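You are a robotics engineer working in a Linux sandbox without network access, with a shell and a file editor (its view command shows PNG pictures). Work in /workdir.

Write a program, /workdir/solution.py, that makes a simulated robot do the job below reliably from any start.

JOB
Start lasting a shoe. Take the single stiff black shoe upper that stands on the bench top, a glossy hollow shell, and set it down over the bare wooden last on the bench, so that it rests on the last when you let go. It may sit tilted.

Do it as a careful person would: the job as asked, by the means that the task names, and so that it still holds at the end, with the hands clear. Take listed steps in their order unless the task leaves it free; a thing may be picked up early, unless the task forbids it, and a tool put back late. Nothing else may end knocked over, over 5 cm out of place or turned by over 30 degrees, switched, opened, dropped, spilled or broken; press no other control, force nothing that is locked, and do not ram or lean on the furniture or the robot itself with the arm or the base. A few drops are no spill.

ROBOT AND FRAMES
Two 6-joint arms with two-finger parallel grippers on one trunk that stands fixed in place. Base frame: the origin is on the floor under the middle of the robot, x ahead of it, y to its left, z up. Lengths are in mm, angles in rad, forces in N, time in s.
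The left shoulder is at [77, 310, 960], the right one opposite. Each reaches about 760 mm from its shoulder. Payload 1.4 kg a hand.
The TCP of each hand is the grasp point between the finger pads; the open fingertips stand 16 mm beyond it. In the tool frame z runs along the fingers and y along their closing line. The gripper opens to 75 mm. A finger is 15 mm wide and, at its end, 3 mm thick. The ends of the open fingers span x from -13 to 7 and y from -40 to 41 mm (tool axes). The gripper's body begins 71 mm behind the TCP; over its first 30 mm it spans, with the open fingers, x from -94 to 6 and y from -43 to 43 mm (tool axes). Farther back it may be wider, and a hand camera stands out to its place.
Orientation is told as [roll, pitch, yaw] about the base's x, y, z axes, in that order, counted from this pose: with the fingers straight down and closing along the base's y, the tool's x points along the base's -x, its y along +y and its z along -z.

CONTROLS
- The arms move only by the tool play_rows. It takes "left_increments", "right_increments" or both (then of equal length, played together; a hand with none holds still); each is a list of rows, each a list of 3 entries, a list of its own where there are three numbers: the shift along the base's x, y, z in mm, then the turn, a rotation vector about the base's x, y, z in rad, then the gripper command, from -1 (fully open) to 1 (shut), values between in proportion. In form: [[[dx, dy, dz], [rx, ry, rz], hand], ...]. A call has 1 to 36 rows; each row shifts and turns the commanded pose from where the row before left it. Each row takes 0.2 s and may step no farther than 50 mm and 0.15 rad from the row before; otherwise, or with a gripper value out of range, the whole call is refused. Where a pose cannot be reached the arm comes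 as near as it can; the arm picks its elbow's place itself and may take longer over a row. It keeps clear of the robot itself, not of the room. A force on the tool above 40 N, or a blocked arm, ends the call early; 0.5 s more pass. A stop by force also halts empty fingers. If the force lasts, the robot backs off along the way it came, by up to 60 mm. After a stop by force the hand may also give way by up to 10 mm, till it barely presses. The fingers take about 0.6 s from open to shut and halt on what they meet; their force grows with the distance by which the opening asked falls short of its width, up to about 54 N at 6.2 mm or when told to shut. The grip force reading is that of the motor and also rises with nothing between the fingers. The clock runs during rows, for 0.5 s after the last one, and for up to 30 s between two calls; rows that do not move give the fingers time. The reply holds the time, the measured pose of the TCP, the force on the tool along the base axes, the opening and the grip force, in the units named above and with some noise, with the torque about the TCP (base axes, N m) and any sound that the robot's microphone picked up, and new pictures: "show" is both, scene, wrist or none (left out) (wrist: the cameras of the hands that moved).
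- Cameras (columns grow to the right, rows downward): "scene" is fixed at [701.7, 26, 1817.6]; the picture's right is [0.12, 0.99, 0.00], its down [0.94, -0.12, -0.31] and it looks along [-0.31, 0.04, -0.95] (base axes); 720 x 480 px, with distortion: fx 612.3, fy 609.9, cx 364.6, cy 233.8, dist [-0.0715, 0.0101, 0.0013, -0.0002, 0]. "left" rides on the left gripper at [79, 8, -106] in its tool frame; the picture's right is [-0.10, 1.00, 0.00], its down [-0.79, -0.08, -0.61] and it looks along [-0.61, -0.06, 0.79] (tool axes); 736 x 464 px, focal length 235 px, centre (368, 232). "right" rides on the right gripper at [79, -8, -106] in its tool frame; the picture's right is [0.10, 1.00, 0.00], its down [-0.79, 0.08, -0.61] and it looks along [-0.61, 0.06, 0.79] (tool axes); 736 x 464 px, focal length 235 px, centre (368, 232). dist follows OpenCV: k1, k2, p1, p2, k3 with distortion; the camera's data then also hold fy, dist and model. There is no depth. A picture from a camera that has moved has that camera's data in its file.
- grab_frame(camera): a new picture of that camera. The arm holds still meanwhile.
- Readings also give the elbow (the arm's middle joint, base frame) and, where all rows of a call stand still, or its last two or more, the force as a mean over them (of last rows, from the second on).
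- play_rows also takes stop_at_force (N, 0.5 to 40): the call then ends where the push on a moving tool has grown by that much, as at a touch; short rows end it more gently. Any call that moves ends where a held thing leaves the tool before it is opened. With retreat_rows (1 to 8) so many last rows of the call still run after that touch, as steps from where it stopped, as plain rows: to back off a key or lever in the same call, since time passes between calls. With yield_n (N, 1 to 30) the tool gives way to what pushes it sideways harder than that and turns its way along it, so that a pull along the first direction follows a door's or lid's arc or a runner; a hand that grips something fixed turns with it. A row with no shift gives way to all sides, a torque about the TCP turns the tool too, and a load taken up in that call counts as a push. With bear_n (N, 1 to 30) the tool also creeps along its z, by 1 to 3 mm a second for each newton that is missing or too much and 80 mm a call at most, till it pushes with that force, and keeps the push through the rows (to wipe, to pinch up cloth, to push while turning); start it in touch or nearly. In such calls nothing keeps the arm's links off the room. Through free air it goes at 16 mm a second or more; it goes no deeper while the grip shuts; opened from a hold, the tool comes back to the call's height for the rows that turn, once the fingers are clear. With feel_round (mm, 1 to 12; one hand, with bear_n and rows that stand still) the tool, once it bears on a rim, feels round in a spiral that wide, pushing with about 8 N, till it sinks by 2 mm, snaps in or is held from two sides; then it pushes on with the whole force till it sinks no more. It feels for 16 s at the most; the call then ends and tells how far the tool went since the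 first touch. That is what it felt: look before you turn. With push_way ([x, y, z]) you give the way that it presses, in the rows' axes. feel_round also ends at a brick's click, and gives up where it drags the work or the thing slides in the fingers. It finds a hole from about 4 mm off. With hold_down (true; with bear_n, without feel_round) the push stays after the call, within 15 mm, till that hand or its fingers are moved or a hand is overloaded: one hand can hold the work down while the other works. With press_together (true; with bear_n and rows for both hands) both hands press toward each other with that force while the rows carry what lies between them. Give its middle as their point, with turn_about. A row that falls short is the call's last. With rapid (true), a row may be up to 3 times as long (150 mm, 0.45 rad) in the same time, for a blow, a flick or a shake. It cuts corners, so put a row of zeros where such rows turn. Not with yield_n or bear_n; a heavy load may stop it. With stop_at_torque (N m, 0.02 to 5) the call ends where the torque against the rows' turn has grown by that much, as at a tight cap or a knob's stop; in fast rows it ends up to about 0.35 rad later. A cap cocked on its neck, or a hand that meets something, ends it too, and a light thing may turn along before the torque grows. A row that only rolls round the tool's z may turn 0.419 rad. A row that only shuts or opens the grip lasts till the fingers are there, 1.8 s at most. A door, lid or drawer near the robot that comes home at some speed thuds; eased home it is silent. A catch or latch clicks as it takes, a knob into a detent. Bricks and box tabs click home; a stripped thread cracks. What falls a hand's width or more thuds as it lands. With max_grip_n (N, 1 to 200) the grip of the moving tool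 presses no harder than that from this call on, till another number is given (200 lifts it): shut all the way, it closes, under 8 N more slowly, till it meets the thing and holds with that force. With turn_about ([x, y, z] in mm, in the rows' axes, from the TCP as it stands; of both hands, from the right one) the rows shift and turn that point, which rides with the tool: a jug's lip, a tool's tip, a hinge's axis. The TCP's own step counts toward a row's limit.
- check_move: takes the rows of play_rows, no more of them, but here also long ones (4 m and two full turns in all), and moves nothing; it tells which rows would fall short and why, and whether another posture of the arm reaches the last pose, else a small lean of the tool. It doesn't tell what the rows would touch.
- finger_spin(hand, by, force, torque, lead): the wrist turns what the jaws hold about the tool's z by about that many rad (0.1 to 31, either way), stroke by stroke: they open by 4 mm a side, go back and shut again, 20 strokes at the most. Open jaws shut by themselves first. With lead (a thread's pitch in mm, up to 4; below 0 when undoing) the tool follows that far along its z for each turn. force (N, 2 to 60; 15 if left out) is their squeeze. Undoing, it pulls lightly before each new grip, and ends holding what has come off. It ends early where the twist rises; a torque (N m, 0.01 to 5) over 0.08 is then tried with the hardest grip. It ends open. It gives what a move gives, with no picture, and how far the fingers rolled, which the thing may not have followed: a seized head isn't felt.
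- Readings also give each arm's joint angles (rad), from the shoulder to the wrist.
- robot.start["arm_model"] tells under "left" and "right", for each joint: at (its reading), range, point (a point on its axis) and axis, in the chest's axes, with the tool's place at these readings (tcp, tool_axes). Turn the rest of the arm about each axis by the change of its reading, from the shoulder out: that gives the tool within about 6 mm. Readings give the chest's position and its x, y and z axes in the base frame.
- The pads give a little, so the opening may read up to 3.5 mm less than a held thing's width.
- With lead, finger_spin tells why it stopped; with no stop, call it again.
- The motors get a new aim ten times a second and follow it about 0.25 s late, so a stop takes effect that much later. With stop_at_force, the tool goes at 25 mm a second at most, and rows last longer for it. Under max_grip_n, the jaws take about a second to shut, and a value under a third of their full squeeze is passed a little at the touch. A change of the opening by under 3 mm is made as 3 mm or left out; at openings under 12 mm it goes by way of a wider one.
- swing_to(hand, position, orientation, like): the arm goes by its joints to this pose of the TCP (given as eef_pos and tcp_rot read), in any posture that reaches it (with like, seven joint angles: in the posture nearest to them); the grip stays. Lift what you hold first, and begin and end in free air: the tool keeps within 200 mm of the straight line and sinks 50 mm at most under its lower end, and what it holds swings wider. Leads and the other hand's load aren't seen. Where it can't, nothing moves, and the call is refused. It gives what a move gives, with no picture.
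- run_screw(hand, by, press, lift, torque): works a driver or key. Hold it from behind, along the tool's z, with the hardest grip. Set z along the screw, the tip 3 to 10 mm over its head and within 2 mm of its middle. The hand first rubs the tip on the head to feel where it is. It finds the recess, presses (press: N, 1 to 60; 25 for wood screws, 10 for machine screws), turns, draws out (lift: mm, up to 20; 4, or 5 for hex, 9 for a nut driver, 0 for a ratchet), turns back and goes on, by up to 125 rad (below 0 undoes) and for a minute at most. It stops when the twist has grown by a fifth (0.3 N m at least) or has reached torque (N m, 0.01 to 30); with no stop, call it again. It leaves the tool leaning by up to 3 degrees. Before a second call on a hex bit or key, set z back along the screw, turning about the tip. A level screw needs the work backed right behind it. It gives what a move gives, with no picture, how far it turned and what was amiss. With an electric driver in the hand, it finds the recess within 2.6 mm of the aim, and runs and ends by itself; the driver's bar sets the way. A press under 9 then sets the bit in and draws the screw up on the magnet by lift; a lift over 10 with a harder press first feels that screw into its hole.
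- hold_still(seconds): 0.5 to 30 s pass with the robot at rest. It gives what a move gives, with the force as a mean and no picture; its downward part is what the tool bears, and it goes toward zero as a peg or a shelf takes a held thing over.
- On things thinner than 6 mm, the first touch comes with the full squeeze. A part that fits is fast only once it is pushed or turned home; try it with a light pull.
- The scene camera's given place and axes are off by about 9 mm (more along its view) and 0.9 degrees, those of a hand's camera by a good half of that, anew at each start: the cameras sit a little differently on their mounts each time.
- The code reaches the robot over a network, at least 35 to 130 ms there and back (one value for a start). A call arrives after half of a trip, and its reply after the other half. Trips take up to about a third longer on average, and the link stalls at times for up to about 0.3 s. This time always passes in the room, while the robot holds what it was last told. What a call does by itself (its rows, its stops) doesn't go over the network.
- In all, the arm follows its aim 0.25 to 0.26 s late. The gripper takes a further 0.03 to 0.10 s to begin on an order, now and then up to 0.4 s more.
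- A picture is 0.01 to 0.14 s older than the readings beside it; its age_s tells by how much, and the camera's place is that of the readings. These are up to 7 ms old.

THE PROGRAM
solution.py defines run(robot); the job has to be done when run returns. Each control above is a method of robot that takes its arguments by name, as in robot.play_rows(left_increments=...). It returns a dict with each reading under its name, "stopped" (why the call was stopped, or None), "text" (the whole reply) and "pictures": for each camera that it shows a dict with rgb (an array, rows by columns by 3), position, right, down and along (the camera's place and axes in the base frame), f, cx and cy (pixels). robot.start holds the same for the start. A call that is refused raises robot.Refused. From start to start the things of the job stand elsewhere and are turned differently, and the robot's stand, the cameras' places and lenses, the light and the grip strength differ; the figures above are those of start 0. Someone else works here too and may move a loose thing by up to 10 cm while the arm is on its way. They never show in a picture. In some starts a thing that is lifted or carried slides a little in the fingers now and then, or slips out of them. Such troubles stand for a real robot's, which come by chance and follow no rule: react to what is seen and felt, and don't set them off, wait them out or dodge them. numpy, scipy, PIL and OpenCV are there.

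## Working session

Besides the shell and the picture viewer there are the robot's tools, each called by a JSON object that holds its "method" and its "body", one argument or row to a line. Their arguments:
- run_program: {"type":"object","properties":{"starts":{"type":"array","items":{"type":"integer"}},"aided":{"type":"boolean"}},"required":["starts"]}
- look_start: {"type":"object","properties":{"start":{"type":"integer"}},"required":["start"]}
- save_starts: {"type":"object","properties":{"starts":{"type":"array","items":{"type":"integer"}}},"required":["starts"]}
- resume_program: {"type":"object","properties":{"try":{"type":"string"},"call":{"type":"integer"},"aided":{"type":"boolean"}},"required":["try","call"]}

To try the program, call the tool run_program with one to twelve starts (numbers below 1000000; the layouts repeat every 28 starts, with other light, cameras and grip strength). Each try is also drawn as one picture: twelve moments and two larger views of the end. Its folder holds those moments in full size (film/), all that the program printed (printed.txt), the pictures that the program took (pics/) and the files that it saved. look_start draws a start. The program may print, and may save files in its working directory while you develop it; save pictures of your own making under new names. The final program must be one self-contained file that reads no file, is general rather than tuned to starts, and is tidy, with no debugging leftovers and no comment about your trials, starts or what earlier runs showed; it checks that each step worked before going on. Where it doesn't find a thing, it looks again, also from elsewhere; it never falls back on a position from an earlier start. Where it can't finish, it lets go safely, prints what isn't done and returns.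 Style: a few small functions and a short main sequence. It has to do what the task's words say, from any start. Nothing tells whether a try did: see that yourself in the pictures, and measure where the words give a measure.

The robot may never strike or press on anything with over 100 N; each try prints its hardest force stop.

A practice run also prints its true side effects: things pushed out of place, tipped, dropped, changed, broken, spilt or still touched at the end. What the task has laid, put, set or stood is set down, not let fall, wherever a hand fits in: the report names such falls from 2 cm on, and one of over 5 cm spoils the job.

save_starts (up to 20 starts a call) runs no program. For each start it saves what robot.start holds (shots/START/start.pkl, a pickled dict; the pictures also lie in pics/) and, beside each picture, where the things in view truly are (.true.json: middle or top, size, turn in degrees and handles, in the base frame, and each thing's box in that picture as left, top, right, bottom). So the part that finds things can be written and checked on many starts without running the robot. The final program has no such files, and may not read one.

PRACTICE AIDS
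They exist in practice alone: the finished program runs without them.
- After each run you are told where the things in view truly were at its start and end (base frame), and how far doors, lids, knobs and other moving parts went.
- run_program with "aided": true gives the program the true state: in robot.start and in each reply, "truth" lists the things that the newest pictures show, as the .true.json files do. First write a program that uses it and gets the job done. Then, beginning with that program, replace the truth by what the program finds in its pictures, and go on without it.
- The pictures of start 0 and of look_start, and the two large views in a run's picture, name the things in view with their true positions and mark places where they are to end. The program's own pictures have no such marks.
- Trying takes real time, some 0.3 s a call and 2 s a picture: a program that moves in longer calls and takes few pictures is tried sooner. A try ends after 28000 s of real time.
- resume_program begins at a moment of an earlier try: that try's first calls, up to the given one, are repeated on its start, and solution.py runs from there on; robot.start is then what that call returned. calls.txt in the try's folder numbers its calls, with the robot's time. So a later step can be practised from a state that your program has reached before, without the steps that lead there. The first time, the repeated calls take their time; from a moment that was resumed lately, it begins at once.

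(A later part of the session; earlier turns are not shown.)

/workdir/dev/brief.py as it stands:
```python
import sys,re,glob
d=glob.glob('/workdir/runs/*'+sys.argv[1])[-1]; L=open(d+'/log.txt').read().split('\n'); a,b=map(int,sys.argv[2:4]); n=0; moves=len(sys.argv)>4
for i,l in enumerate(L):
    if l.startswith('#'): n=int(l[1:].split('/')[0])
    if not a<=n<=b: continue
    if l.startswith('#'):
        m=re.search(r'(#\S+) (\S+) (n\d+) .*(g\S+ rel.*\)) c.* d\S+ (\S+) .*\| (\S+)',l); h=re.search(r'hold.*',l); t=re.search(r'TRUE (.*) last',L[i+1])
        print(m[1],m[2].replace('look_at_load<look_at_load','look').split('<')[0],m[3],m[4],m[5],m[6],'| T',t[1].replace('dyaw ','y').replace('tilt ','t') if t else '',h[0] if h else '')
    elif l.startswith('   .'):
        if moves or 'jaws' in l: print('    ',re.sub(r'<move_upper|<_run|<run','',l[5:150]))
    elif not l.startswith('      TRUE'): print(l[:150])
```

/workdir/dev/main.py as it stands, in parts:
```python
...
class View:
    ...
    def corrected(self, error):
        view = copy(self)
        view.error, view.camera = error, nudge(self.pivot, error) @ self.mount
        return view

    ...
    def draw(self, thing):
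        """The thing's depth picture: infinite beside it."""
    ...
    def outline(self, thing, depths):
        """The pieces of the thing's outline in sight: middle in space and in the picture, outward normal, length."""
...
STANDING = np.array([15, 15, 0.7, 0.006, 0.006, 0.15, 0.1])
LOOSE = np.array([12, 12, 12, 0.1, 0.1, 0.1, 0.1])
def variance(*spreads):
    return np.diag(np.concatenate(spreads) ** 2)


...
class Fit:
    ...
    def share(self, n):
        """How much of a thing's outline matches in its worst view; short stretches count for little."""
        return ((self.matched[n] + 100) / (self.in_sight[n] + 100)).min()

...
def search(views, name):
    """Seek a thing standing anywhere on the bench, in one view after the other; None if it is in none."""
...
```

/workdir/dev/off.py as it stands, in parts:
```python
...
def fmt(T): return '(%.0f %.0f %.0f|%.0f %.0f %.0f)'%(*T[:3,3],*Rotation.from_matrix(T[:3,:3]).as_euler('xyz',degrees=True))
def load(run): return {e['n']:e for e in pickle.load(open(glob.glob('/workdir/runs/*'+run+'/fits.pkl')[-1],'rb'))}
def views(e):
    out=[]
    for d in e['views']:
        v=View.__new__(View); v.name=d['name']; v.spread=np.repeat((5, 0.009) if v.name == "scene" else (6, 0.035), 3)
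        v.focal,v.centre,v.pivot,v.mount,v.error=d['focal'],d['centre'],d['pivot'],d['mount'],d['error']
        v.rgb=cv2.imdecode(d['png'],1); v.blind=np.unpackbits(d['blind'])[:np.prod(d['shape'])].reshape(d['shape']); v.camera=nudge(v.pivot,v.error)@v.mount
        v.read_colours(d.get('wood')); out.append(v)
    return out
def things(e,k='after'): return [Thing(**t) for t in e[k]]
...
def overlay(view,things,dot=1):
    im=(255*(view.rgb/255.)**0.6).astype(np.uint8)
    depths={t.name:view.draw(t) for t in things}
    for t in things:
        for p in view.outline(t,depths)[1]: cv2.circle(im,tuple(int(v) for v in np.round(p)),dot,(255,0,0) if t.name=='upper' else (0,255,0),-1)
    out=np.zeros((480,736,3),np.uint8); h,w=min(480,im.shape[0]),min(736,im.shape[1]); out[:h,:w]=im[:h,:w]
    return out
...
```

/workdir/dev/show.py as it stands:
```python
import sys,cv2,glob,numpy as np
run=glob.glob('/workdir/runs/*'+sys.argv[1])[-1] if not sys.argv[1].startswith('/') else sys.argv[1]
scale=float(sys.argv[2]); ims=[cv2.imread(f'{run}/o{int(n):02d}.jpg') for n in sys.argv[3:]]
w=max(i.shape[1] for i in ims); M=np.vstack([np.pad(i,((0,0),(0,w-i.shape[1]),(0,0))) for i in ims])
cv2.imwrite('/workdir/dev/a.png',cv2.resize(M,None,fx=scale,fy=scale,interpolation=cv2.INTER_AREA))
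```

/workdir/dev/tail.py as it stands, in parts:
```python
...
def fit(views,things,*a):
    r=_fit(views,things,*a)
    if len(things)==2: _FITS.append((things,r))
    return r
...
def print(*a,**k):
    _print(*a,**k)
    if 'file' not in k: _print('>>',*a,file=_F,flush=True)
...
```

```bash
cd /workdir/dev && python3 show.py 028_start122 0.7 1 19 21 22; grep -A1 -E '^#(1|18|19|20|21|22|23)/' ../runs/028_start122/log.txt | cut -c1-260
```

```text
#1/9 survey<run n13 1s U(505 235 809|-0 -0 -120) g0.00 rel(298 -284 8|-0 -0 111) c[298, -284, 37] d16/10 0.74 s966/966 l947/1005 r512/732 | 0.97 s537/548 l461/476 r644/659
      TRUE c[303, -281, 29] dyaw 111 tilt 0 last [471.0, -174.0, 839.0] 129.0
--
#18/108 look_at_load<look_at_load n1 0s U(457 -169 903|-0 -1 131) g0.06 rel(14 4 105|-0 -2 2) c[13, 1, 136] d6/0 0.97 s320/320 l248/248 r463/482 | 0.95 s0/0 l287/309 r139/139 hold(-4 -2 1|-0 -1 -5)
      TRUE c[17, 5, 132] dyaw 1 tilt 1 last [471.0, -174.0, 839.0] 129.0
--
#19/115 look_at_load<look_at_load n1 0s U(459 -171 883|6 16 128) g0.05 rel(11 3 84|6 15 -1) c[19, -2, 113] d7/0 1.00 s380/380 l223/223 r495/495 | 0.92 s0/0 l154/177 r75/86 hold(-2 -2 -1|-1 0 -6)
      TRUE c[20, 1, 110] dyaw 0 tilt 18 last [471.0, -174.0, 839.0] 129.0
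--
#20/121 look_at_load<look_at_load n3 10s U(455 -169 855|7 15 130) g0.05 rel(15 5 56|7 15 1) c[23, 0, 86] d2/0 1.00 s344/344 l229/229 r497/497 | 0.50 s43/43 l101/101 r21/142 hold(-3 -2 -0|-1 0 -5)
      TRUE c[25, 3, 81] dyaw 2 tilt 18 last [471.0, -174.0, 839.0] 129.0
--
#21/128 look_at_load<look_at_load n3 10s U(456 -172 843|7 16 129) g0.07 rel(13 7 44|7 15 0) c[20, 0, 74] d1/0 0.99 s354/354 l231/231 r468/472 | 0.39 s20/20 l27/27 r8/174 hold(-3 -2 -0|-1 -0 -5)
      TRUE c[22, 4, 69] dyaw 1 tilt 19 last [471.0, -174.0, 839.0] 129.0
--
#22/132 look_at_loose<stays n2 0s U(455 -170 844|10 15 129) g0.00 rel(15 15 45|10 15 7) c[22, 11, 73] d8/19 0.95 s342/342 l202/202 r465/496 | 0.57 s36/36 l10/61 r47/161
      TRUE c[24, 3, 69] dyaw 1 tilt 20 last [471.0, -174.0, 839.0] 129.0
--
#23/136 look_at_loose<stays n3 10s U(455 -170 844|10 15 129) g0.00 rel(15 16 45|10 15 7) c[23, 12, 73] d0/2 0.96 s321/321 l202/202 r475/498 | 0.52 s36/36 l16/61 r38/166
      TRUE c[24, 3, 69] dyaw 1 tilt 20 last [471.0, -174.0, 839.0] 129.0
```

View /workdir/dev/a.png

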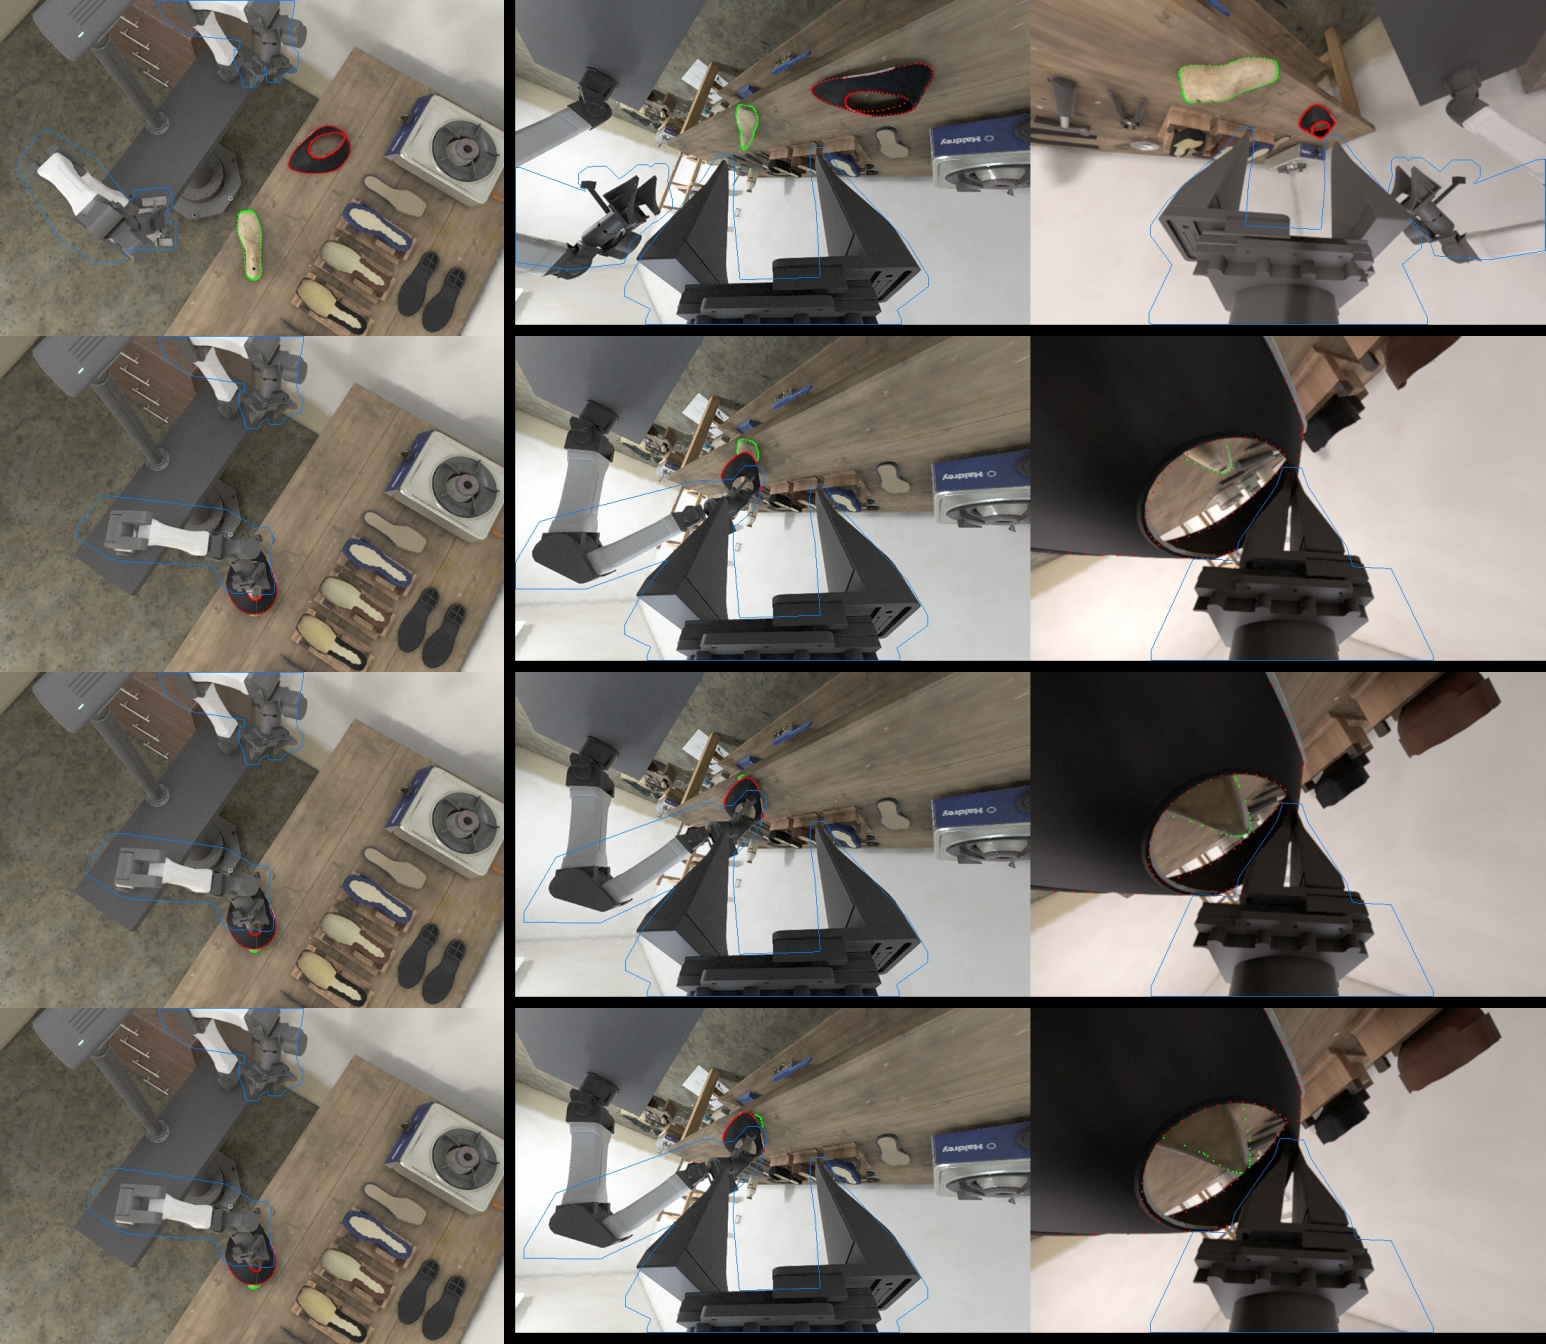

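```bash
cd /workdir/dev && cat > t1.py <<'E'
from off import *
ims=[]
for run,n in (('028_start122',1),('028_start114',1),('028_start121',1),('028_start121',2)):
    e=load(run)[n]; V=[v.corrected(np.zeros(6)) for v in views(e)]
    for v in V: v.error=np.zeros(6)
    La=search(V,'last'); U=search(V,'upper')
    print(run,n,'true',e['truth']['L']['centre'],e['truth']['L']['yaw'],e['truth']['U']['centre'],e['truth']['U']['yaw'],'search',fmt(La.pose),fmt(U.pose))
    sp=[v.spread for v in V]
    for name,s in (('standing',STANDING),('loose',LOOSE)):
        f=fit(V,[U,La],variance(s,STANDING,*sp))
        print('  ',name,fmt(f.things[0].pose),fmt(f.things[1].pose),'share %.2f %.2f'%(f.share(0),f.share(1)),f.matched.round().tolist(),f.in_sight.round().tolist())
        print('     ',(f.errors*[1,1,1,57,57,57]).round(1).tolist())
        if name=='standing': ims.append(np.hstack([overlay(v.corrected(er),f.things) for v,er in zip(V,f.errors)]))
cv2.imwrite('a.png',cv2.resize(np.vstack(ims)[...,::-1],None,fx=.8,fy=.8,interpolation=cv2.INTER_AREA))
E
python3 t1.py
```

```text
028_start122 1 true [471.0, -174.0, 839.0] 129.0 [499.0, 238.0, 829.0] -120.0 search (475 -182 800|-0 -0 130) (510 232 800|-0 -0 -120)
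   standing (508 237 800|-0 -0 -119) (472 -176 800|-0 -0 129) share 0.70 0.89 [[782.0, 922.0, 478.0], [476.0, 423.0, 592.0]] [[967.0, 1014.0, 723.0], [548.0, 481.0, 657.0]]
      [[-0.7, -0.6, 3.6, 0.3, 0.1, -0.1], [0.2, -1.5, -8.3, 1.7, 4.4, 1.2], [1.5, 0.5, -6.3, -0.7, 0.3, 0.3]]
   loose (505 236 798|-1 -3 -120) (470 -178 800|-0 -0 129) share 0.78 0.87 [[866.0, 782.0, 504.0], [476.0, 387.0, 594.0]] [[947.0, 1035.0, 664.0], [548.0, 459.0, 659.0]]
      [[-1.0, -0.7, 3.4, 0.2, 0.1, -0.1], [2.6, -0.6, -8.6, 1.1, 5.1, 1.1], [0.9, -0.1, -5.8, -1.0, 0.4, 0.5]]
028_start114 1 true [455.0, -223.0, 839.0] 108.0 [502.0, 130.0, 829.0] -7.0 search (451 -194 800|-0 -0 109) (495 156 800|0 0 -5)
   standing (496 140 800|0 -0 -6) (454 -211 800|0 0 109) share 0.72 0.84 [[972.0, 707.0, 588.0], [536.0, 459.0, 588.0]] [[972.0, 715.0, 853.0], [557.0, 475.0, 717.0]]
      [[0.4, -3.8, 2.2, -0.7, -0.1, 0.2], [-2.0, 6.0, 14.8, -0.3, -6.5, 0.4], [0.8, 4.9, -4.2, 3.0, 2.9, -0.6]]
   loose (495 138 794|-0 -0 -5) (453 -214 800|0 0 110) share 0.73 0.87 [[972.0, 623.0, 602.0], [543.0, 477.0, 612.0]] [[972.0, 739.0, 859.0], [560.0, 492.0, 717.0]]
      [[0.2, -3.9, 0.9, -0.8, -0.1, 0.3], [-1.2, 7.4, 12.4, -1.0, -5.7, 0.7], [0.6, 5.9, -3.6, 2.2, 3.0, -0.5]]
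028_start121 1 true [546.0, -302.0, 839.0] 42.0 [552.0, 44.0, 829.0] -107.0 search (546 -313 800|-0 -0 42) (557 35 800|-0 -0 -107)
   standing (563 44 800|-0 -0 -107) (556 -302 800|-0 -0 41) share 0.73 0.27 [[969.0, 763.0, 555.0], [550.0, 659.0, 100.0]] [[969.0, 901.0, 791.0], [578.0, 678.0, 652.0]]
      [[1.5, 1.7, 2.8, 0.6, -0.4, -0.3], [-2.4, -0.7, -2.1, -1.6, 2.3, 1.9], [-2.3, -4.9, 3.2, -0.5, -2.5, -1.7]]
   loose (559 42 796|-2 -1 -107) (552 -305 800|-0 -0 42) share 0.72 0.16 [[962.0, 757.0, 549.0], [556.0, 678.0, 24.0]] [[968.0, 875.0, 797.0], [575.0, 678.0, 655.0]]
      [[1.3, 1.4, 0.9, 0.5, -0.2, -0.2], [-1.6, -0.8, -3.1, -2.1, 3.2, 1.8], [-1.6, -4.2, 2.4, -0.5, -1.7, -1.8]]
028_start121 2 true [546.0, -302.0, 839.0] 42.0 [552.0, 44.0, 829.0] -107.0 search (546 -313 800|-0 -0 42) (557 35 800|-0 -0 -106)
   standing (560 41 800|-0 -0 -107) (553 -307 800|-0 -0 41) share 0.76 0.19 [[964.0, 861.0, 614.0], [536.0, 627.0, 11.0]] [[970.0, 973.0, 834.0], [575.0, 658.0, 472.0]]
      [[0.8, 0.7, 3.7, 0.4, -0.3, -0.3], [-3.1, -0.8, -5.8, -0.7, 2.6, 1.7], [0.2, -2.1, 2.7, 0.3, -4.1, -1.3]]
   loose (554 39 798|-2 -1 -107) (548 -308 800|-0 -0 41) share 0.79 0.25 [[953.0, 883.0, 641.0], [544.0, 604.0, 34.0]] [[968.0, 951.0, 842.0], [575.0, 649.0, 448.0]]
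      [[0.5, 0.7, 1.5, 0.4, -0.0, -0.2], [-1.3, -0.7, -5.5, -1.0, 3.5, 1.5], [1.0, -2.2, 3.5, 0.4, -3.2, -1.3]]
```

View /workdir/dev/a.png

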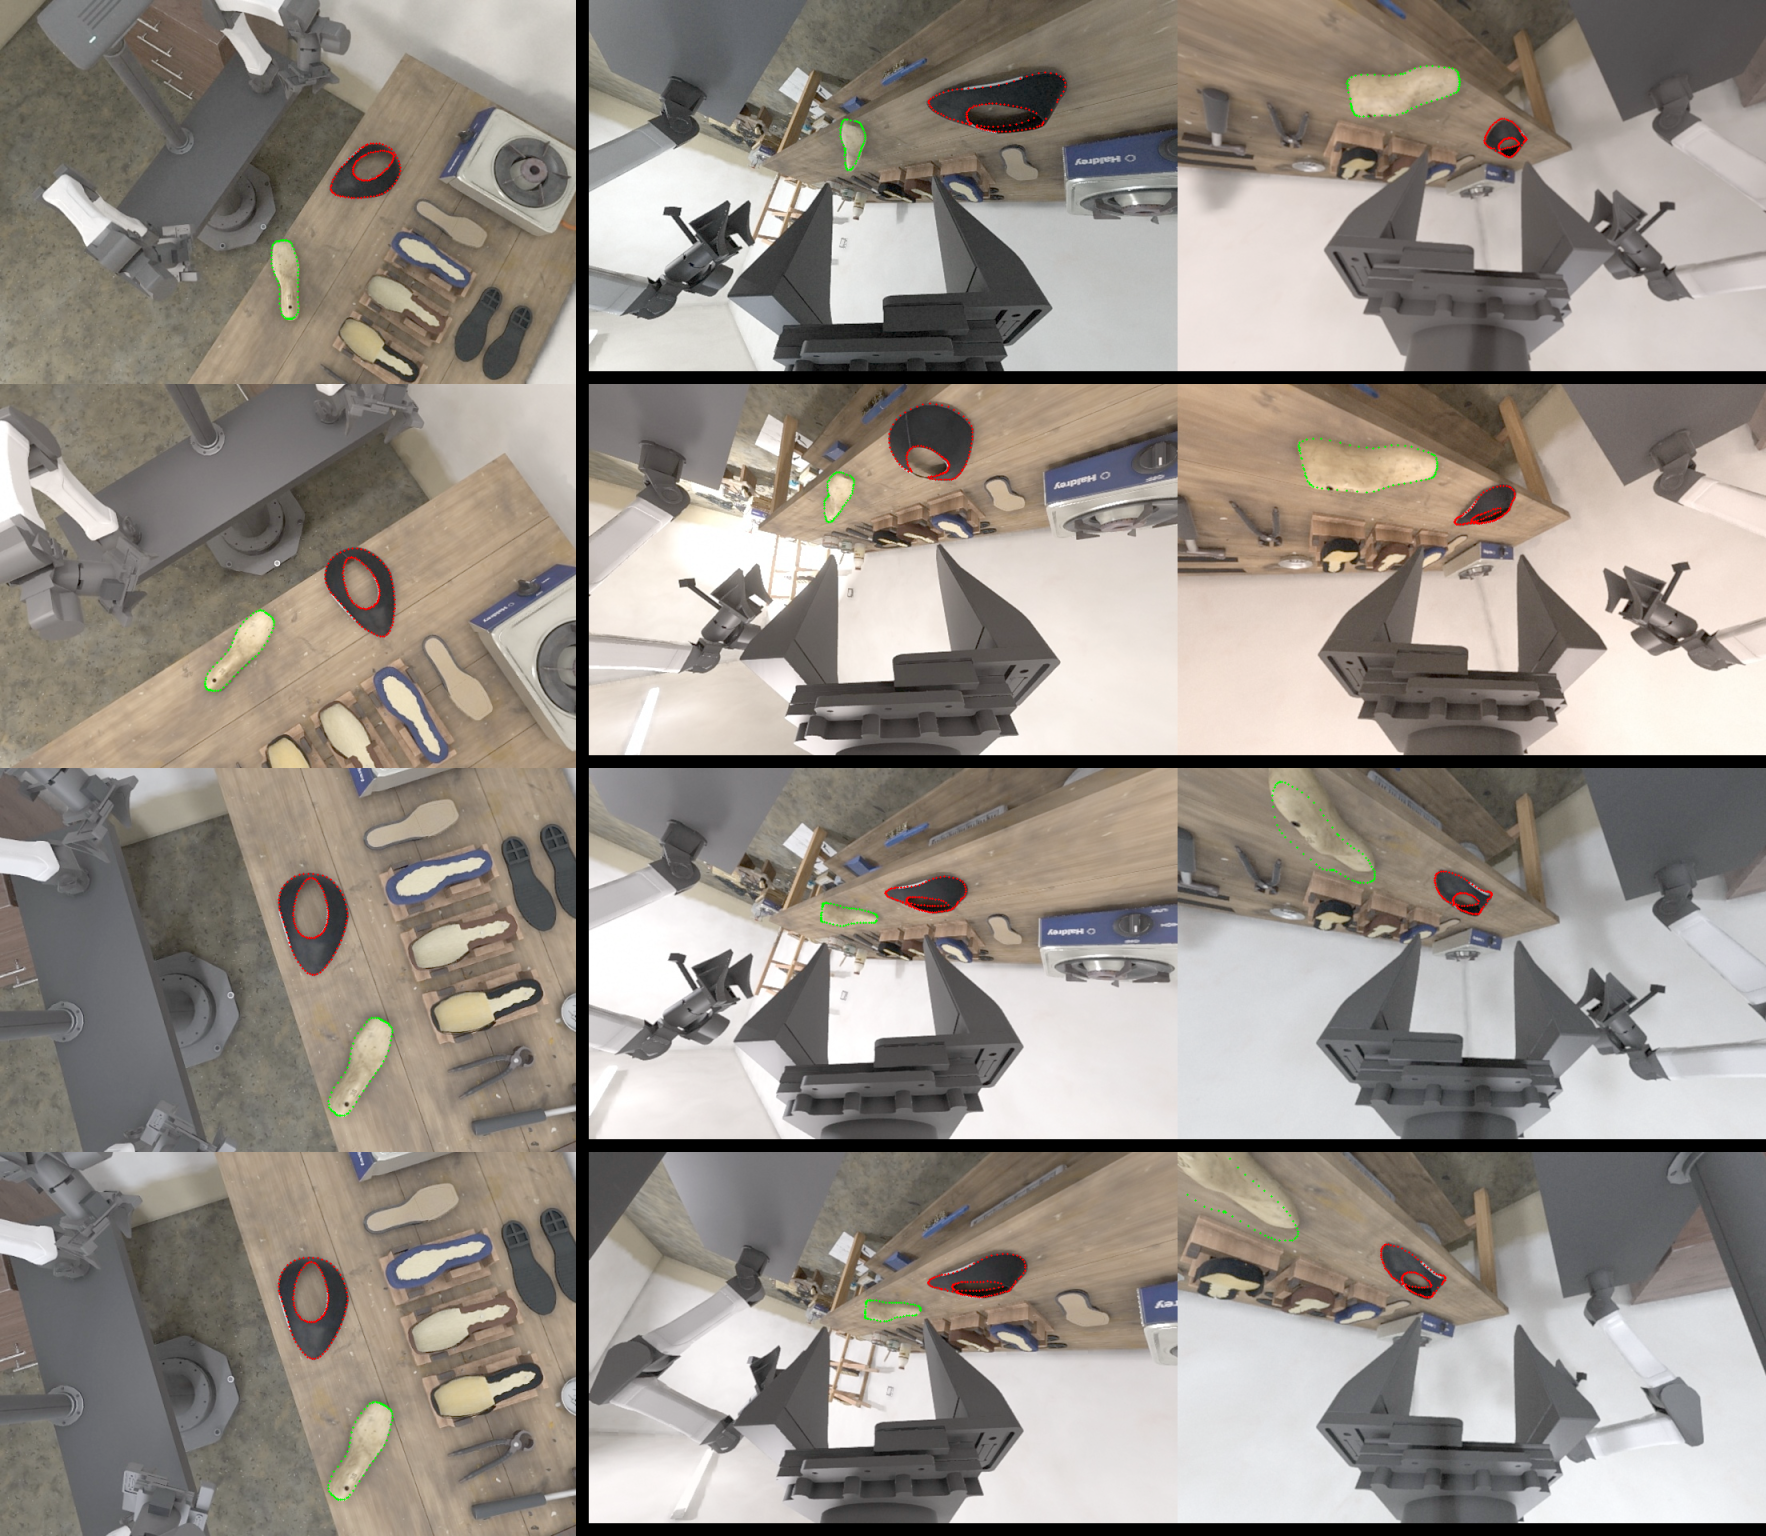

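```bash
cd /workdir/dev && cat > t1.py <<'E'
from off import *
ims=[]
for run,n in (('028_start122',1),('028_start114',1),('028_start121',1),('028_start121',2)):
    e=load(run)[n]; V=[v.corrected(np.zeros(6)) for v in views(e)]
    La=search(V,'last'); U=search(V,'upper')
    print(run,n,'true',e['truth']['L']['centre'],e['truth']['L']['yaw'],e['truth']['U']['centre'],e['truth']['U']['yaw'])
    sp=[v.spread for v in V]
    for name,s,r in (('std',STANDING,(20, 20, 14, 10, 7, 5, 4, 4)),('long',STANDING,(30,30,30,20,20,20,14,14,10,10,7,7,5,5,4,4)),('twice',STANDING,(20, 20, 14, 10, 7, 5, 4, 4)*2),('longL',LOOSE,(30,30,30,20,20,20,14,14,10,10,7,7,5,5,4,4))):
        f=fit(V,[U,La],variance(s,STANDING,*sp),r)
        print('  ',name,fmt(f.things[0].pose),fmt(f.things[1].pose),'share %.2f %.2f'%(f.share(0),f.share(1)),f.matched.round().astype(int).tolist(),(f.errors*[1,1,1,57,57,57]).round().astype(int).tolist())
    ims.append(np.hstack([cv2.resize((255*v.cue['last']).astype(np.uint8),(736,464)) for v in V]))
cv2.imwrite('a.png',cv2.resize(np.vstack(ims),None,fx=.5,fy=.5,interpolation=cv2.INTER_AREA))
E
python3 t1.py
```

```text
028_start122 1 true [471.0, -174.0, 839.0] 129.0 [499.0, 238.0, 829.0] -120.0
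   std (508 237 800|-0 -0 -119) (472 -176 800|-0 -0 129) share 0.70 0.89 [[782, 922, 478], [476, 423, 592]] [[-1, -1, 4, 0, 0, 0], [0, -1, -8, 2, 4, 1], [2, 1, -6, -1, 0, 0]]
   long (508 237 800|0 -0 -119) (472 -176 800|-0 -0 129) share 0.70 0.89 [[791, 942, 479], [476, 421, 594]] [[-1, -1, 4, 0, 0, 0], [1, -2, -8, 2, 5, 1], [1, 1, -6, -1, 0, 0]]
   twice (508 237 800|0 -0 -119) (472 -176 800|-0 -0 129) share 0.70 0.89 [[787, 942, 477], [476, 421, 594]] [[-1, -1, 4, 0, 0, 0], [0, -2, -8, 2, 5, 1], [2, 1, -6, -1, 0, 0]]
   longL (506 236 797|-0 -2 -120) (470 -178 800|-0 -0 129) share 0.70 0.90 [[848, 942, 477], [489, 405, 591]] [[-1, -1, 3, 0, 0, 0], [2, -1, -9, 1, 5, 1], [1, 0, -6, -1, 0, 0]]
028_start114 1 true [455.0, -223.0, 839.0] 108.0 [502.0, 130.0, 829.0] -7.0
   std (496 140 800|0 -0 -6) (454 -211 800|0 0 109) share 0.72 0.84 [[972, 707, 588], [536, 459, 588]] [[0, -4, 2, -1, 0, 0], [-2, 6, 15, 0, -6, 0], [1, 5, -4, 3, 3, -1]]
   long (496 139 800|0 -0 -6) (454 -212 800|0 0 109) share 0.69 0.97 [[972, 707, 550], [537, 459, 695]] [[0, -4, 2, -1, 0, 0], [-2, 6, 15, 0, -6, 0], [1, 5, -4, 3, 3, -1]]
   twice (496 139 800|0 -0 -6) (454 -212 800|0 0 109) share 0.70 0.97 [[972, 707, 555], [537, 459, 695]] [[0, -4, 2, -1, 0, 0], [-2, 6, 15, 0, -6, 0], [1, 5, -4, 3, 3, -1]]
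   longL (495 137 794|-0 0 -5) (453 -214 800|0 0 110) share 0.69 0.96 [[965, 704, 550], [539, 461, 682]] [[0, -4, 1, -1, 0, 0], [-2, 7, 13, -1, -6, 1], [1, 6, -4, 2, 3, 0]]
028_start121 1 true [546.0, -302.0, 839.0] 42.0 [552.0, 44.0, 829.0] -107.0
   std (563 44 800|-0 -0 -107) (556 -302 800|-0 -0 41) share 0.73 0.27 [[969, 763, 555], [550, 659, 100]] [[1, 2, 3, 1, 0, 0], [-2, -1, -2, -2, 2, 2], [-2, -5, 3, -1, -3, -2]]
   long (558 42 800|-0 -0 -107) (547 -305 800|0 -0 41) share 0.80 0.87 [[969, 784, 623], [566, 658, 480]] [[0, 1, 3, 1, 0, -1], [-4, 0, -2, -2, 3, 1], [4, -5, 1, -4, -5, 2]]
   twice (558 42 800|-0 -0 -107) (547 -305 800|0 -0 41) share 0.81 0.85 [[969, 784, 633], [566, 658, 467]] [[0, 1, 3, 1, 0, -1], [-4, 0, -2, -2, 3, 1], [4, -5, 1, -4, -5, 2]]
   longL (554 41 797|-2 -2 -107) (544 -306 800|0 -0 41) share 0.88 0.84 [[966, 777, 682], [554, 676, 465]] [[0, 1, 1, 0, 0, -1], [-3, 1, -2, -2, 3, 1], [4, -5, 2, -4, -5, 2]]
028_start121 2 true [546.0, -302.0, 839.0] 42.0 [552.0, 44.0, 829.0] -107.0
   std (560 41 800|-0 -0 -107) (553 -307 800|-0 -0 41) share 0.76 0.19 [[964, 861, 614], [536, 627, 11]] [[1, 1, 4, 0, 0, 0], [-3, -1, -6, -1, 3, 2], [0, -2, 3, 0, -4, -1]]
   long (561 42 800|-0 -0 -107) (551 -306 800|-0 0 41) share 0.90 0.86 [[969, 859, 764], [546, 597, 356]] [[1, 1, 4, 1, 0, -1], [-4, 1, -5, -1, 3, 2], [1, -5, 2, -2, -6, 2]]
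   twice (561 42 800|-0 -0 -107) (551 -306 800|-0 0 41) share 0.90 0.86 [[969, 854, 770], [546, 596, 357]] [[1, 1, 4, 1, 0, -1], [-4, 1, -5, -1, 3, 2], [1, -5, 2, -2, -6, 2]]
   longL (554 41 801|-2 -1 -107) (546 -305 800|-0 0 41) share 0.94 0.85 [[958, 895, 790], [549, 608, 338]] [[0, 1, 2, 0, 0, 0], [-2, 0, -4, -1, 3, 1], [2, -5, 4, -2, -6, 2]]
```

View /workdir/dev/a.png

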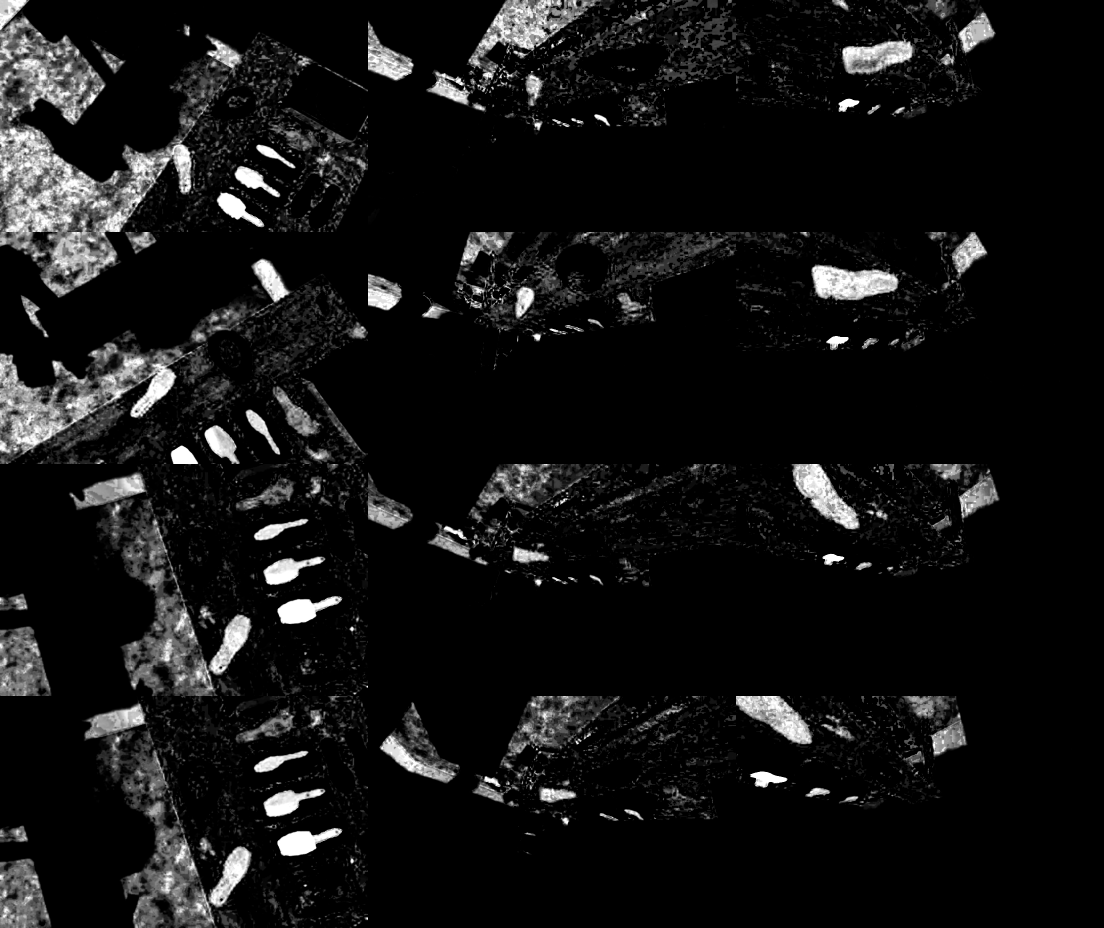

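```bash
cd /workdir/dev && cat > t1.py <<'E'
from off import *
def zoomed(v,th,n,k=5):
    d={t.name:v.draw(t) for t in th}; p=v.outline(th[n],d)[1]; c=p.mean(0).astype(int); r=int(np.abs(p-c).max()+12); k=440/(2*r)
    im=(255*(v.rgb/255.)**0.6).astype(np.uint8); M=np.array([[k,0,-k*(c[0]-r)],[0,k,-k*(c[1]-r)]]); im=cv2.warpAffine(im,M,(440,440),flags=cv2.INTER_CUBIC)
    for q in p: cv2.circle(im,tuple(int(x) for x in np.round(M@np.r_[q,1])),1,(255,0,0),-1)
    return im
if __name__=='__main__':
    e=load('028_start122')[1]; V=[v.corrected(np.zeros(6)) for v in views(e)]
    La=search(V,'last'); U=search(V,'upper'); f=fit(V,[U,La],variance(STANDING,STANDING,*[v.spread for v in V]))
    print((e['errs']*[1,1,1,57,57,57]).round(1), [fmt(t.pose) for t in things(e)])
    rows=[np.hstack([zoomed(v.corrected(er),th,0) for v,er in zip(V,errs)]+[zoomed(V[0].corrected(errs[0]),th,1)]) for th,errs in ((f.things,f.errors),(things(e),e['errs']))]
    cv2.imwrite('a.png',np.vstack(rows)[...,::-1])
E
python3 t1.py; cp t1.py zoom.py
```

```text
[[-1.2 -0.4  4.4  0.4  0.2 -0.1]
 [ 1.7 -1.8 -7.   2.1  4.1  0.1]
 [ 2.2 -1.2 -8.9 -0.   0.3  0.4]] ['(505 235 809|-0 -0 -120)', '(469 -175 800|0 -0 129)']
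```

View /workdir/dev/a.png

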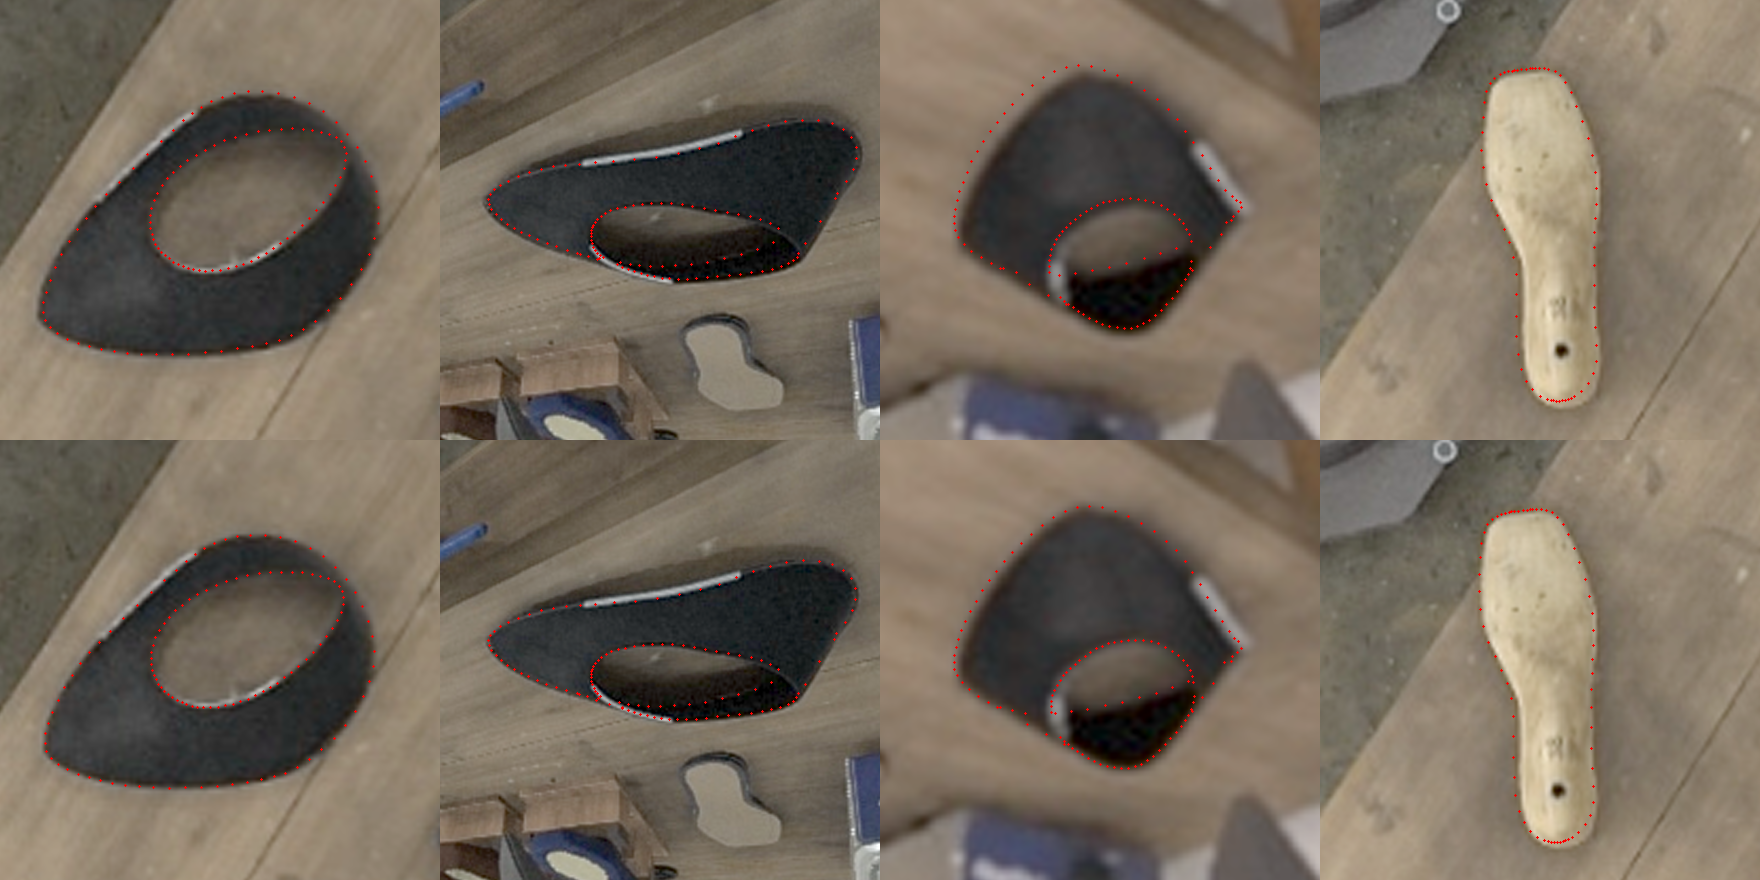

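```bash
cd /workdir/dev && cat > t1.py <<'E'
from off import *
R=(30,30,20,20,14,10,7,5,4,4)
for run in ('028_start122','028_start114','028_start121'):
  e=load(run)[1]; V=[v.corrected(np.zeros(6)) for v in views(e)]
  La=search(V,'last'); U=search(V,'upper'); print(run,[v.focal for v in V])
  for k in range(3):
    for s in (0.96,0.98,1,1.02,1.04):
        if s==1 and k: continue
        W=[copy(v) for v in V]; W[k].focal=W[k].focal*s
        f=fit(W,[U,La],variance(STANDING,STANDING,*[v.spread for v in V]),R)
        print(k,s,int(f.matched.sum()),'share %.2f %.2f'%(f.share(0),f.share(1)),f.matched.round().astype(int).tolist(),(f.errors*[1,1,1,57,57,57]).round().astype(int).tolist())
E
python3 t1.py; cat ../shots/3/pics/000_right.json | head -30
```

```text
028_start122 [array([552. , 549.8]), array([235.1, 235.1]), array([235.1, 235.1])]
0 0.96 3612 share 0.64 0.77 [[857, 936, 435], [401, 389, 594]] [[-1, 1, -3, 0, 0, 0], [1, 2, -6, 2, 5, 1], [0, -4, -6, -1, 0, 0]]
0 0.98 3643 share 0.65 0.82 [[854, 928, 437], [433, 397, 594]] [[-1, 0, 0, 0, 0, 0], [1, 0, -7, 2, 5, 1], [1, -2, -6, -1, 0, 0]]
0 1 3679 share 0.69 0.89 [[780, 942, 467], [476, 421, 594]] [[-1, -1, 4, 0, 0, 0], [0, -2, -8, 2, 5, 1], [2, 1, -6, -1, 0, 0]]
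0 1.02 3534 share 0.69 0.84 [[653, 921, 468], [446, 443, 603]] [[-1, -1, 5, 0, 0, 0], [0, -3, -9, 2, 5, 1], [2, 3, -6, -1, 0, 0]]
0 1.04 3474 share 0.60 0.88 [[540, 927, 474], [468, 439, 626]] [[0, -1, 6, 0, 0, 0], [1, -5, -10, 2, 4, 1], [1, 5, -6, -1, 1, 0]]
1 0.96 3697 share 0.71 0.85 [[778, 946, 497], [454, 410, 612]] [[-1, 0, 5, 0, 0, 0], [3, -5, -11, 1, 4, 2], [1, 2, -6, -1, 1, 1]]
1 0.98 3692 share 0.70 0.86 [[775, 946, 478], [458, 433, 603]] [[-1, 0, 4, 0, 0, 0], [2, -3, -10, 2, 4, 1], [1, 1, -6, -1, 0, 1]]
1 1.02 3645 share 0.66 0.86 [[798, 916, 448], [490, 403, 591]] [[0, -1, 3, 0, 0, 0], [-1, 0, -6, 2, 5, 1], [2, 0, -6, -1, 0, 0]]
1 1.04 3654 share 0.65 0.85 [[815, 897, 444], [501, 391, 606]] [[0, -1, 2, 0, 0, 0], [-2, 2, -5, 2, 5, 1], [3, 0, -7, -1, 0, 0]]
2 0.96 3665 share 0.71 0.81 [[772, 931, 501], [426, 420, 615]] [[-1, -1, 4, 0, 0, 0], [-2, -3, -8, 1, 5, 1], [5, 5, -9, 0, 0, 0]]
2 0.98 3647 share 0.70 0.86 [[782, 921, 487], [459, 404, 594]] [[-1, -1, 4, 0, 0, 0], [0, -2, -8, 2, 5, 1], [3, 3, -8, -1, 0, 0]]
2 1.02 3656 share 0.61 0.91 [[802, 929, 408], [494, 421, 603]] [[0, 0, 3, 0, 0, 0], [1, -1, -8, 2, 4, 1], [0, -1, -4, -1, 0, 0]]
2 1.04 3665 share 0.59 0.91 [[807, 926, 385], [488, 422, 638]] [[0, 0, 3, 0, 0, 0], [2, 0, -8, 2, 4, 1], [-2, -3, -3, -1, 1, 1]]
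028_start114 [array([511. , 508.9]), array([235.1, 235.1]), array([235.1, 235.1])]
0 0.96 3863 share 0.75 0.94 [[883, 699, 613], [516, 458, 695]] [[0, -2, -11, -1, 0, 0], [-1, 8, 16, 0, -6, 0], [0, 1, -4, 3, 3, -1]]
0 0.98 3927 share 0.72 0.95 [[962, 707, 579], [526, 458, 695]] [[0, -3, -5, -1, 0, 0], [-2, 7, 16, 0, -6, 0], [0, 3, -4, 3, 3, -1]]
0 1 3923 share 0.70 0.97 [[972, 707, 555], [537, 459, 695]] [[0, -4, 2, -1, 0, 0], [-2, 6, 15, 0, -6, 0], [1, 5, -4, 3, 3, -1]]
0 1.02 3863 share 0.66 0.97 [[935, 699, 534], [536, 467, 693]] [[1, -4, 9, -1, 0, 0], [-2, 4, 13, 0, -7, 0], [1, 8, -5, 3, 3, -1]]
0 1.04 3709 share 0.65 0.92 [[820, 698, 524], [506, 476, 686]] [[1, -5, 13, -1, 0, 0], [-3, 1, 12, 0, -7, 1], [1, 10, -6, 3, 3, 0]]
1 0.96 3959 share 0.72 0.95 [[972, 715, 581], [530, 468, 693]] [[0, -3, 3, -1, 0, 0], [0, 2, 12, -1, -7, 1], [0, 6, -4, 3, 3, 0]]
1 0.98 3939 share 0.71 0.96 [[972, 702, 570], [535, 467, 693]] [[0, -3, 3, -1, 0, 0], [-1, 4, 14, -1, -7, 1], [1, 6, -4, 3, 3, 0]]
1 1.02 3915 share 0.69 0.97 [[963, 695, 550], [541, 458, 708]] [[1, -4, 1, -1, 0, 0], [-3, 8, 16, 0, -6, 0], [1, 4, -4, 3, 3, -1]]
1 1.04 3900 share 0.67 0.97 [[963, 686, 542], [544, 457, 708]] [[1, -5, 1, -1, 0, 0], [-4, 10, 16, 0, -6, 0], [1, 4, -4, 3, 3, -1]]
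2 0.96 3790 share 0.74 0.75 [[972, 707, 610], [530, 452, 519]] [[0, -5, 3, -1, 0, 0], [-3, 4, 15, -1, -6, 0], [3, 9, -5, 3, 2, -1]]
2 0.98 3950 share 0.71 0.96 [[972, 707, 580], [536, 459, 697]] [[0, -4, 3, -1, 0, 0], [-3, 5, 15, 0, -6, 0], [2, 7, -5, 3, 3, -1]]
2 1.02 3909 share 0.68 0.97 [[972, 707, 541], [540, 459, 691]] [[1, -3, 2, -1, 0, 0], [-1, 7, 15, 0, -7, 0], [-1, 3, -3, 3, 3, 0]]
2 1.04 3917 share 0.69 0.97 [[972, 707, 548], [542, 459, 690]] [[1, -3, 1, -1, 0, 0], [-1, 8, 15, 0, -7, 1], [-2, 1, -3, 3, 3, 0]]
028_start121 [array([562.1, 559.9]), array([235.1, 235.1]), array([235.1, 235.1])]
0 0.96 3972 share 0.78 0.85 [[936, 784, 608], [487, 676, 481]] [[2, 3, -13, 0, 0, -1], [-5, 3, -1, -2, 3, 1], [2, -9, 4, -4, -5, 2]]
0 0.98 4047 share 0.79 0.84 [[970, 767, 621], [546, 677, 465]] [[1, 2, -5, 1, 0, -1], [-4, 2, -2, -2, 3, 1], [3, -7, 2, -4, -5, 2]]
0 1 4084 share 0.81 0.86 [[969, 784, 633], [566, 658, 474]] [[0, 1, 3, 1, 0, -1], [-4, 0, -2, -2, 3, 1], [4, -5, 1, -4, -5, 2]]
0 1.02 3897 share 0.76 0.85 [[874, 770, 577], [538, 658, 481]] [[-1, 1, 10, 1, 0, -1], [-4, -2, -2, -2, 3, 1], [5, -2, 0, -4, -5, 2]]
0 1.04 3661 share 0.74 0.82 [[691, 756, 571], [538, 658, 447]] [[-1, 0, 14, 0, 0, -1], [-4, -3, -3, -2, 2, 1], [5, 0, -2, -4, -5, 2]]
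1 0.96 4077 share 0.85 0.83 [[969, 759, 669], [552, 662, 466]] [[-1, 3, 5, 1, 0, -1], [-1, -6, -4, -2, 2, 2], [3, -2, 1, -3, -5, 2]]
1 0.98 4078 share 0.82 0.85 [[969, 761, 637], [559, 678, 474]] [[0, 2, 4, 1, 0, -1], [-3, -3, -3, -2, 2, 2], [3, -3, 1, -3, -5, 2]]
1 1.02 4088 share 0.81 0.85 [[970, 778, 638], [566, 657, 480]] [[0, 0, 3, 0, 0, -1], [-6, 4, -1, -2, 3, 1], [4, -5, 1, -4, -5, 2]]
1 1.04 4049 share 0.74 0.85 [[970, 786, 583], [566, 657, 488]] [[1, -1, 2, 0, 0, -1], [-7, 7, -1, -2, 3, 1], [5, -6, 2, -4, -5, 2]]
2 0.96 4134 share 0.87 0.80 [[970, 767, 701], [565, 678, 455]] [[-1, 1, 5, 0, 0, -1], [-5, -1, -3, -2, 3, 1], [6, -2, 1, -3, -5, 2]]
2 0.98 4133 share 0.85 0.87 [[970, 767, 670], [564, 668, 494]] [[0, 1, 4, 0, 0, -1], [-4, 0, -2, -2, 3, 1], [5, -3, 0, -3, -5, 2]]
2 1.02 3947 share 0.67 0.86 [[969, 777, 508], [566, 658, 470]] [[0, 1, 3, 1, 0, -1], [-4, 1, -2, -2, 2, 1], [3, -5, 1, -4, -5, 2]]
2 1.04 3891 share 0.63 0.83 [[969, 781, 463], [566, 658, 455]] [[1, 2, 3, 1, 0, -1], [-4, 1, -2, -2, 2, 1], [2, -6, 1, -4, -5, 2]]
{"position": [179.1, -92.5, 1128.9], "right": [-0.1026, 0.9947, 0.0044], "down": [0.7879, 0.0786, 0.6108], "along": [0.6072, 0.0662, -0.7917], "f": 235.1, "cx": 368.0, "cy": 232.0, "age_s": 0.035}
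```

```bash
cd /workdir/dev && python3 brief.py 028_start114 2 4 m | cut -c1-170; python3 - <<'E'
import cv2,numpy as np
r='/workdir/runs/028_start114/'
ims=[cv2.imread(r+'o%02d.jpg'%n)[:464,736:1472] for n in (2,3,4,7)]
cv2.imwrite('/workdir/dev/a.png',np.vstack([np.hstack(ims[:2]),np.hstack(ims[2:])]))
E
```

```text
#2/15 pick n1 g0.00 rel(317 -155 2|0 -0 -115) 0.85 0.93 | T c[321, -154, 29] y-115 t1 
     16 24.1 move<pick l 3 [468.5, 113.7, 879.2] F [-1.2, 0.4, -0.4] w 24.0 0.0 
#3/19 pick n2 g0.00 rel(318 -158 2|0 -0 -113) 0.91 0.79 | T c[321, -154, 29] y-115 t1 
     20 25.9 move<creep<pick l 4 [474.4, 114.2, 883.5] F [-2.9, 0.4, -0.7] w 24.0 0.1 
     21 27.0 move<creep<pick l 3 [478.6, 115.2, 884.3] F [0.5, 1.0, -0.8] w 24.0 0.0 
     22 28.4 move<creep<pick l 4 [478.6, 102.6, 881.5] F [4.0, -0.1, 0.6] w 24.0 0.1 
     23 30.4 move<creep<pick l 7 [477.1, 94.9, 864.0] F [0.6, 0.6, 1.7] w 24.0 0.0 
     24 31.8 move<creep<pick l 4 [476.4, 81.6, 861.9] F [-0.6, 0.6, 1.8] w 24.0 0.1 
     25 34.0 jaws<shut<lift l 3 [475.4, 81.2, 858.3] F [1.0, 0.1, 1.1] w 0.2 0.5 
     26 35.7 move<lift<pick l 6 [473.6, 80.9, 884.5] F [-1.5, 0.0, -2.2] w 0.1 0.0 
>> Setback: the upper is not between the fingers
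     27 37.1 jaws<let_go<clear_hands l 3 [473.6, 81.0, 884.6] F [2.8, 0.7, -2.4] w 25.1 0.1 
#4/30 look_at_loose n7 g0.00 rel(306 -143 0|0 -0 -114) 0.71 0.85 | T c[309, -147, 29] y-112 t1 
     31 40.2 jaws<shut<let_go l 3 [473.5, 81.1, 885.3] F [3.9, -0.7, -0.8] w 0.0 26.7 
     32 41.6 move<let_go<clear_hands l 4 [470.8, 81.9, 942.0] F [7.0, -1.0, 0.4] w 0.0 27.3 
     33 46.6 swing<survey l 22 [242.6, 249.0, 1110.9] F [1.7, -1.4, 1.9] w 75.0 0.1 
     34 47.4 swing<survey r 1 [237.1, -249.0, 1107.8] F [0.6, -0.6, 0.8] w 75.0 0.0 
```

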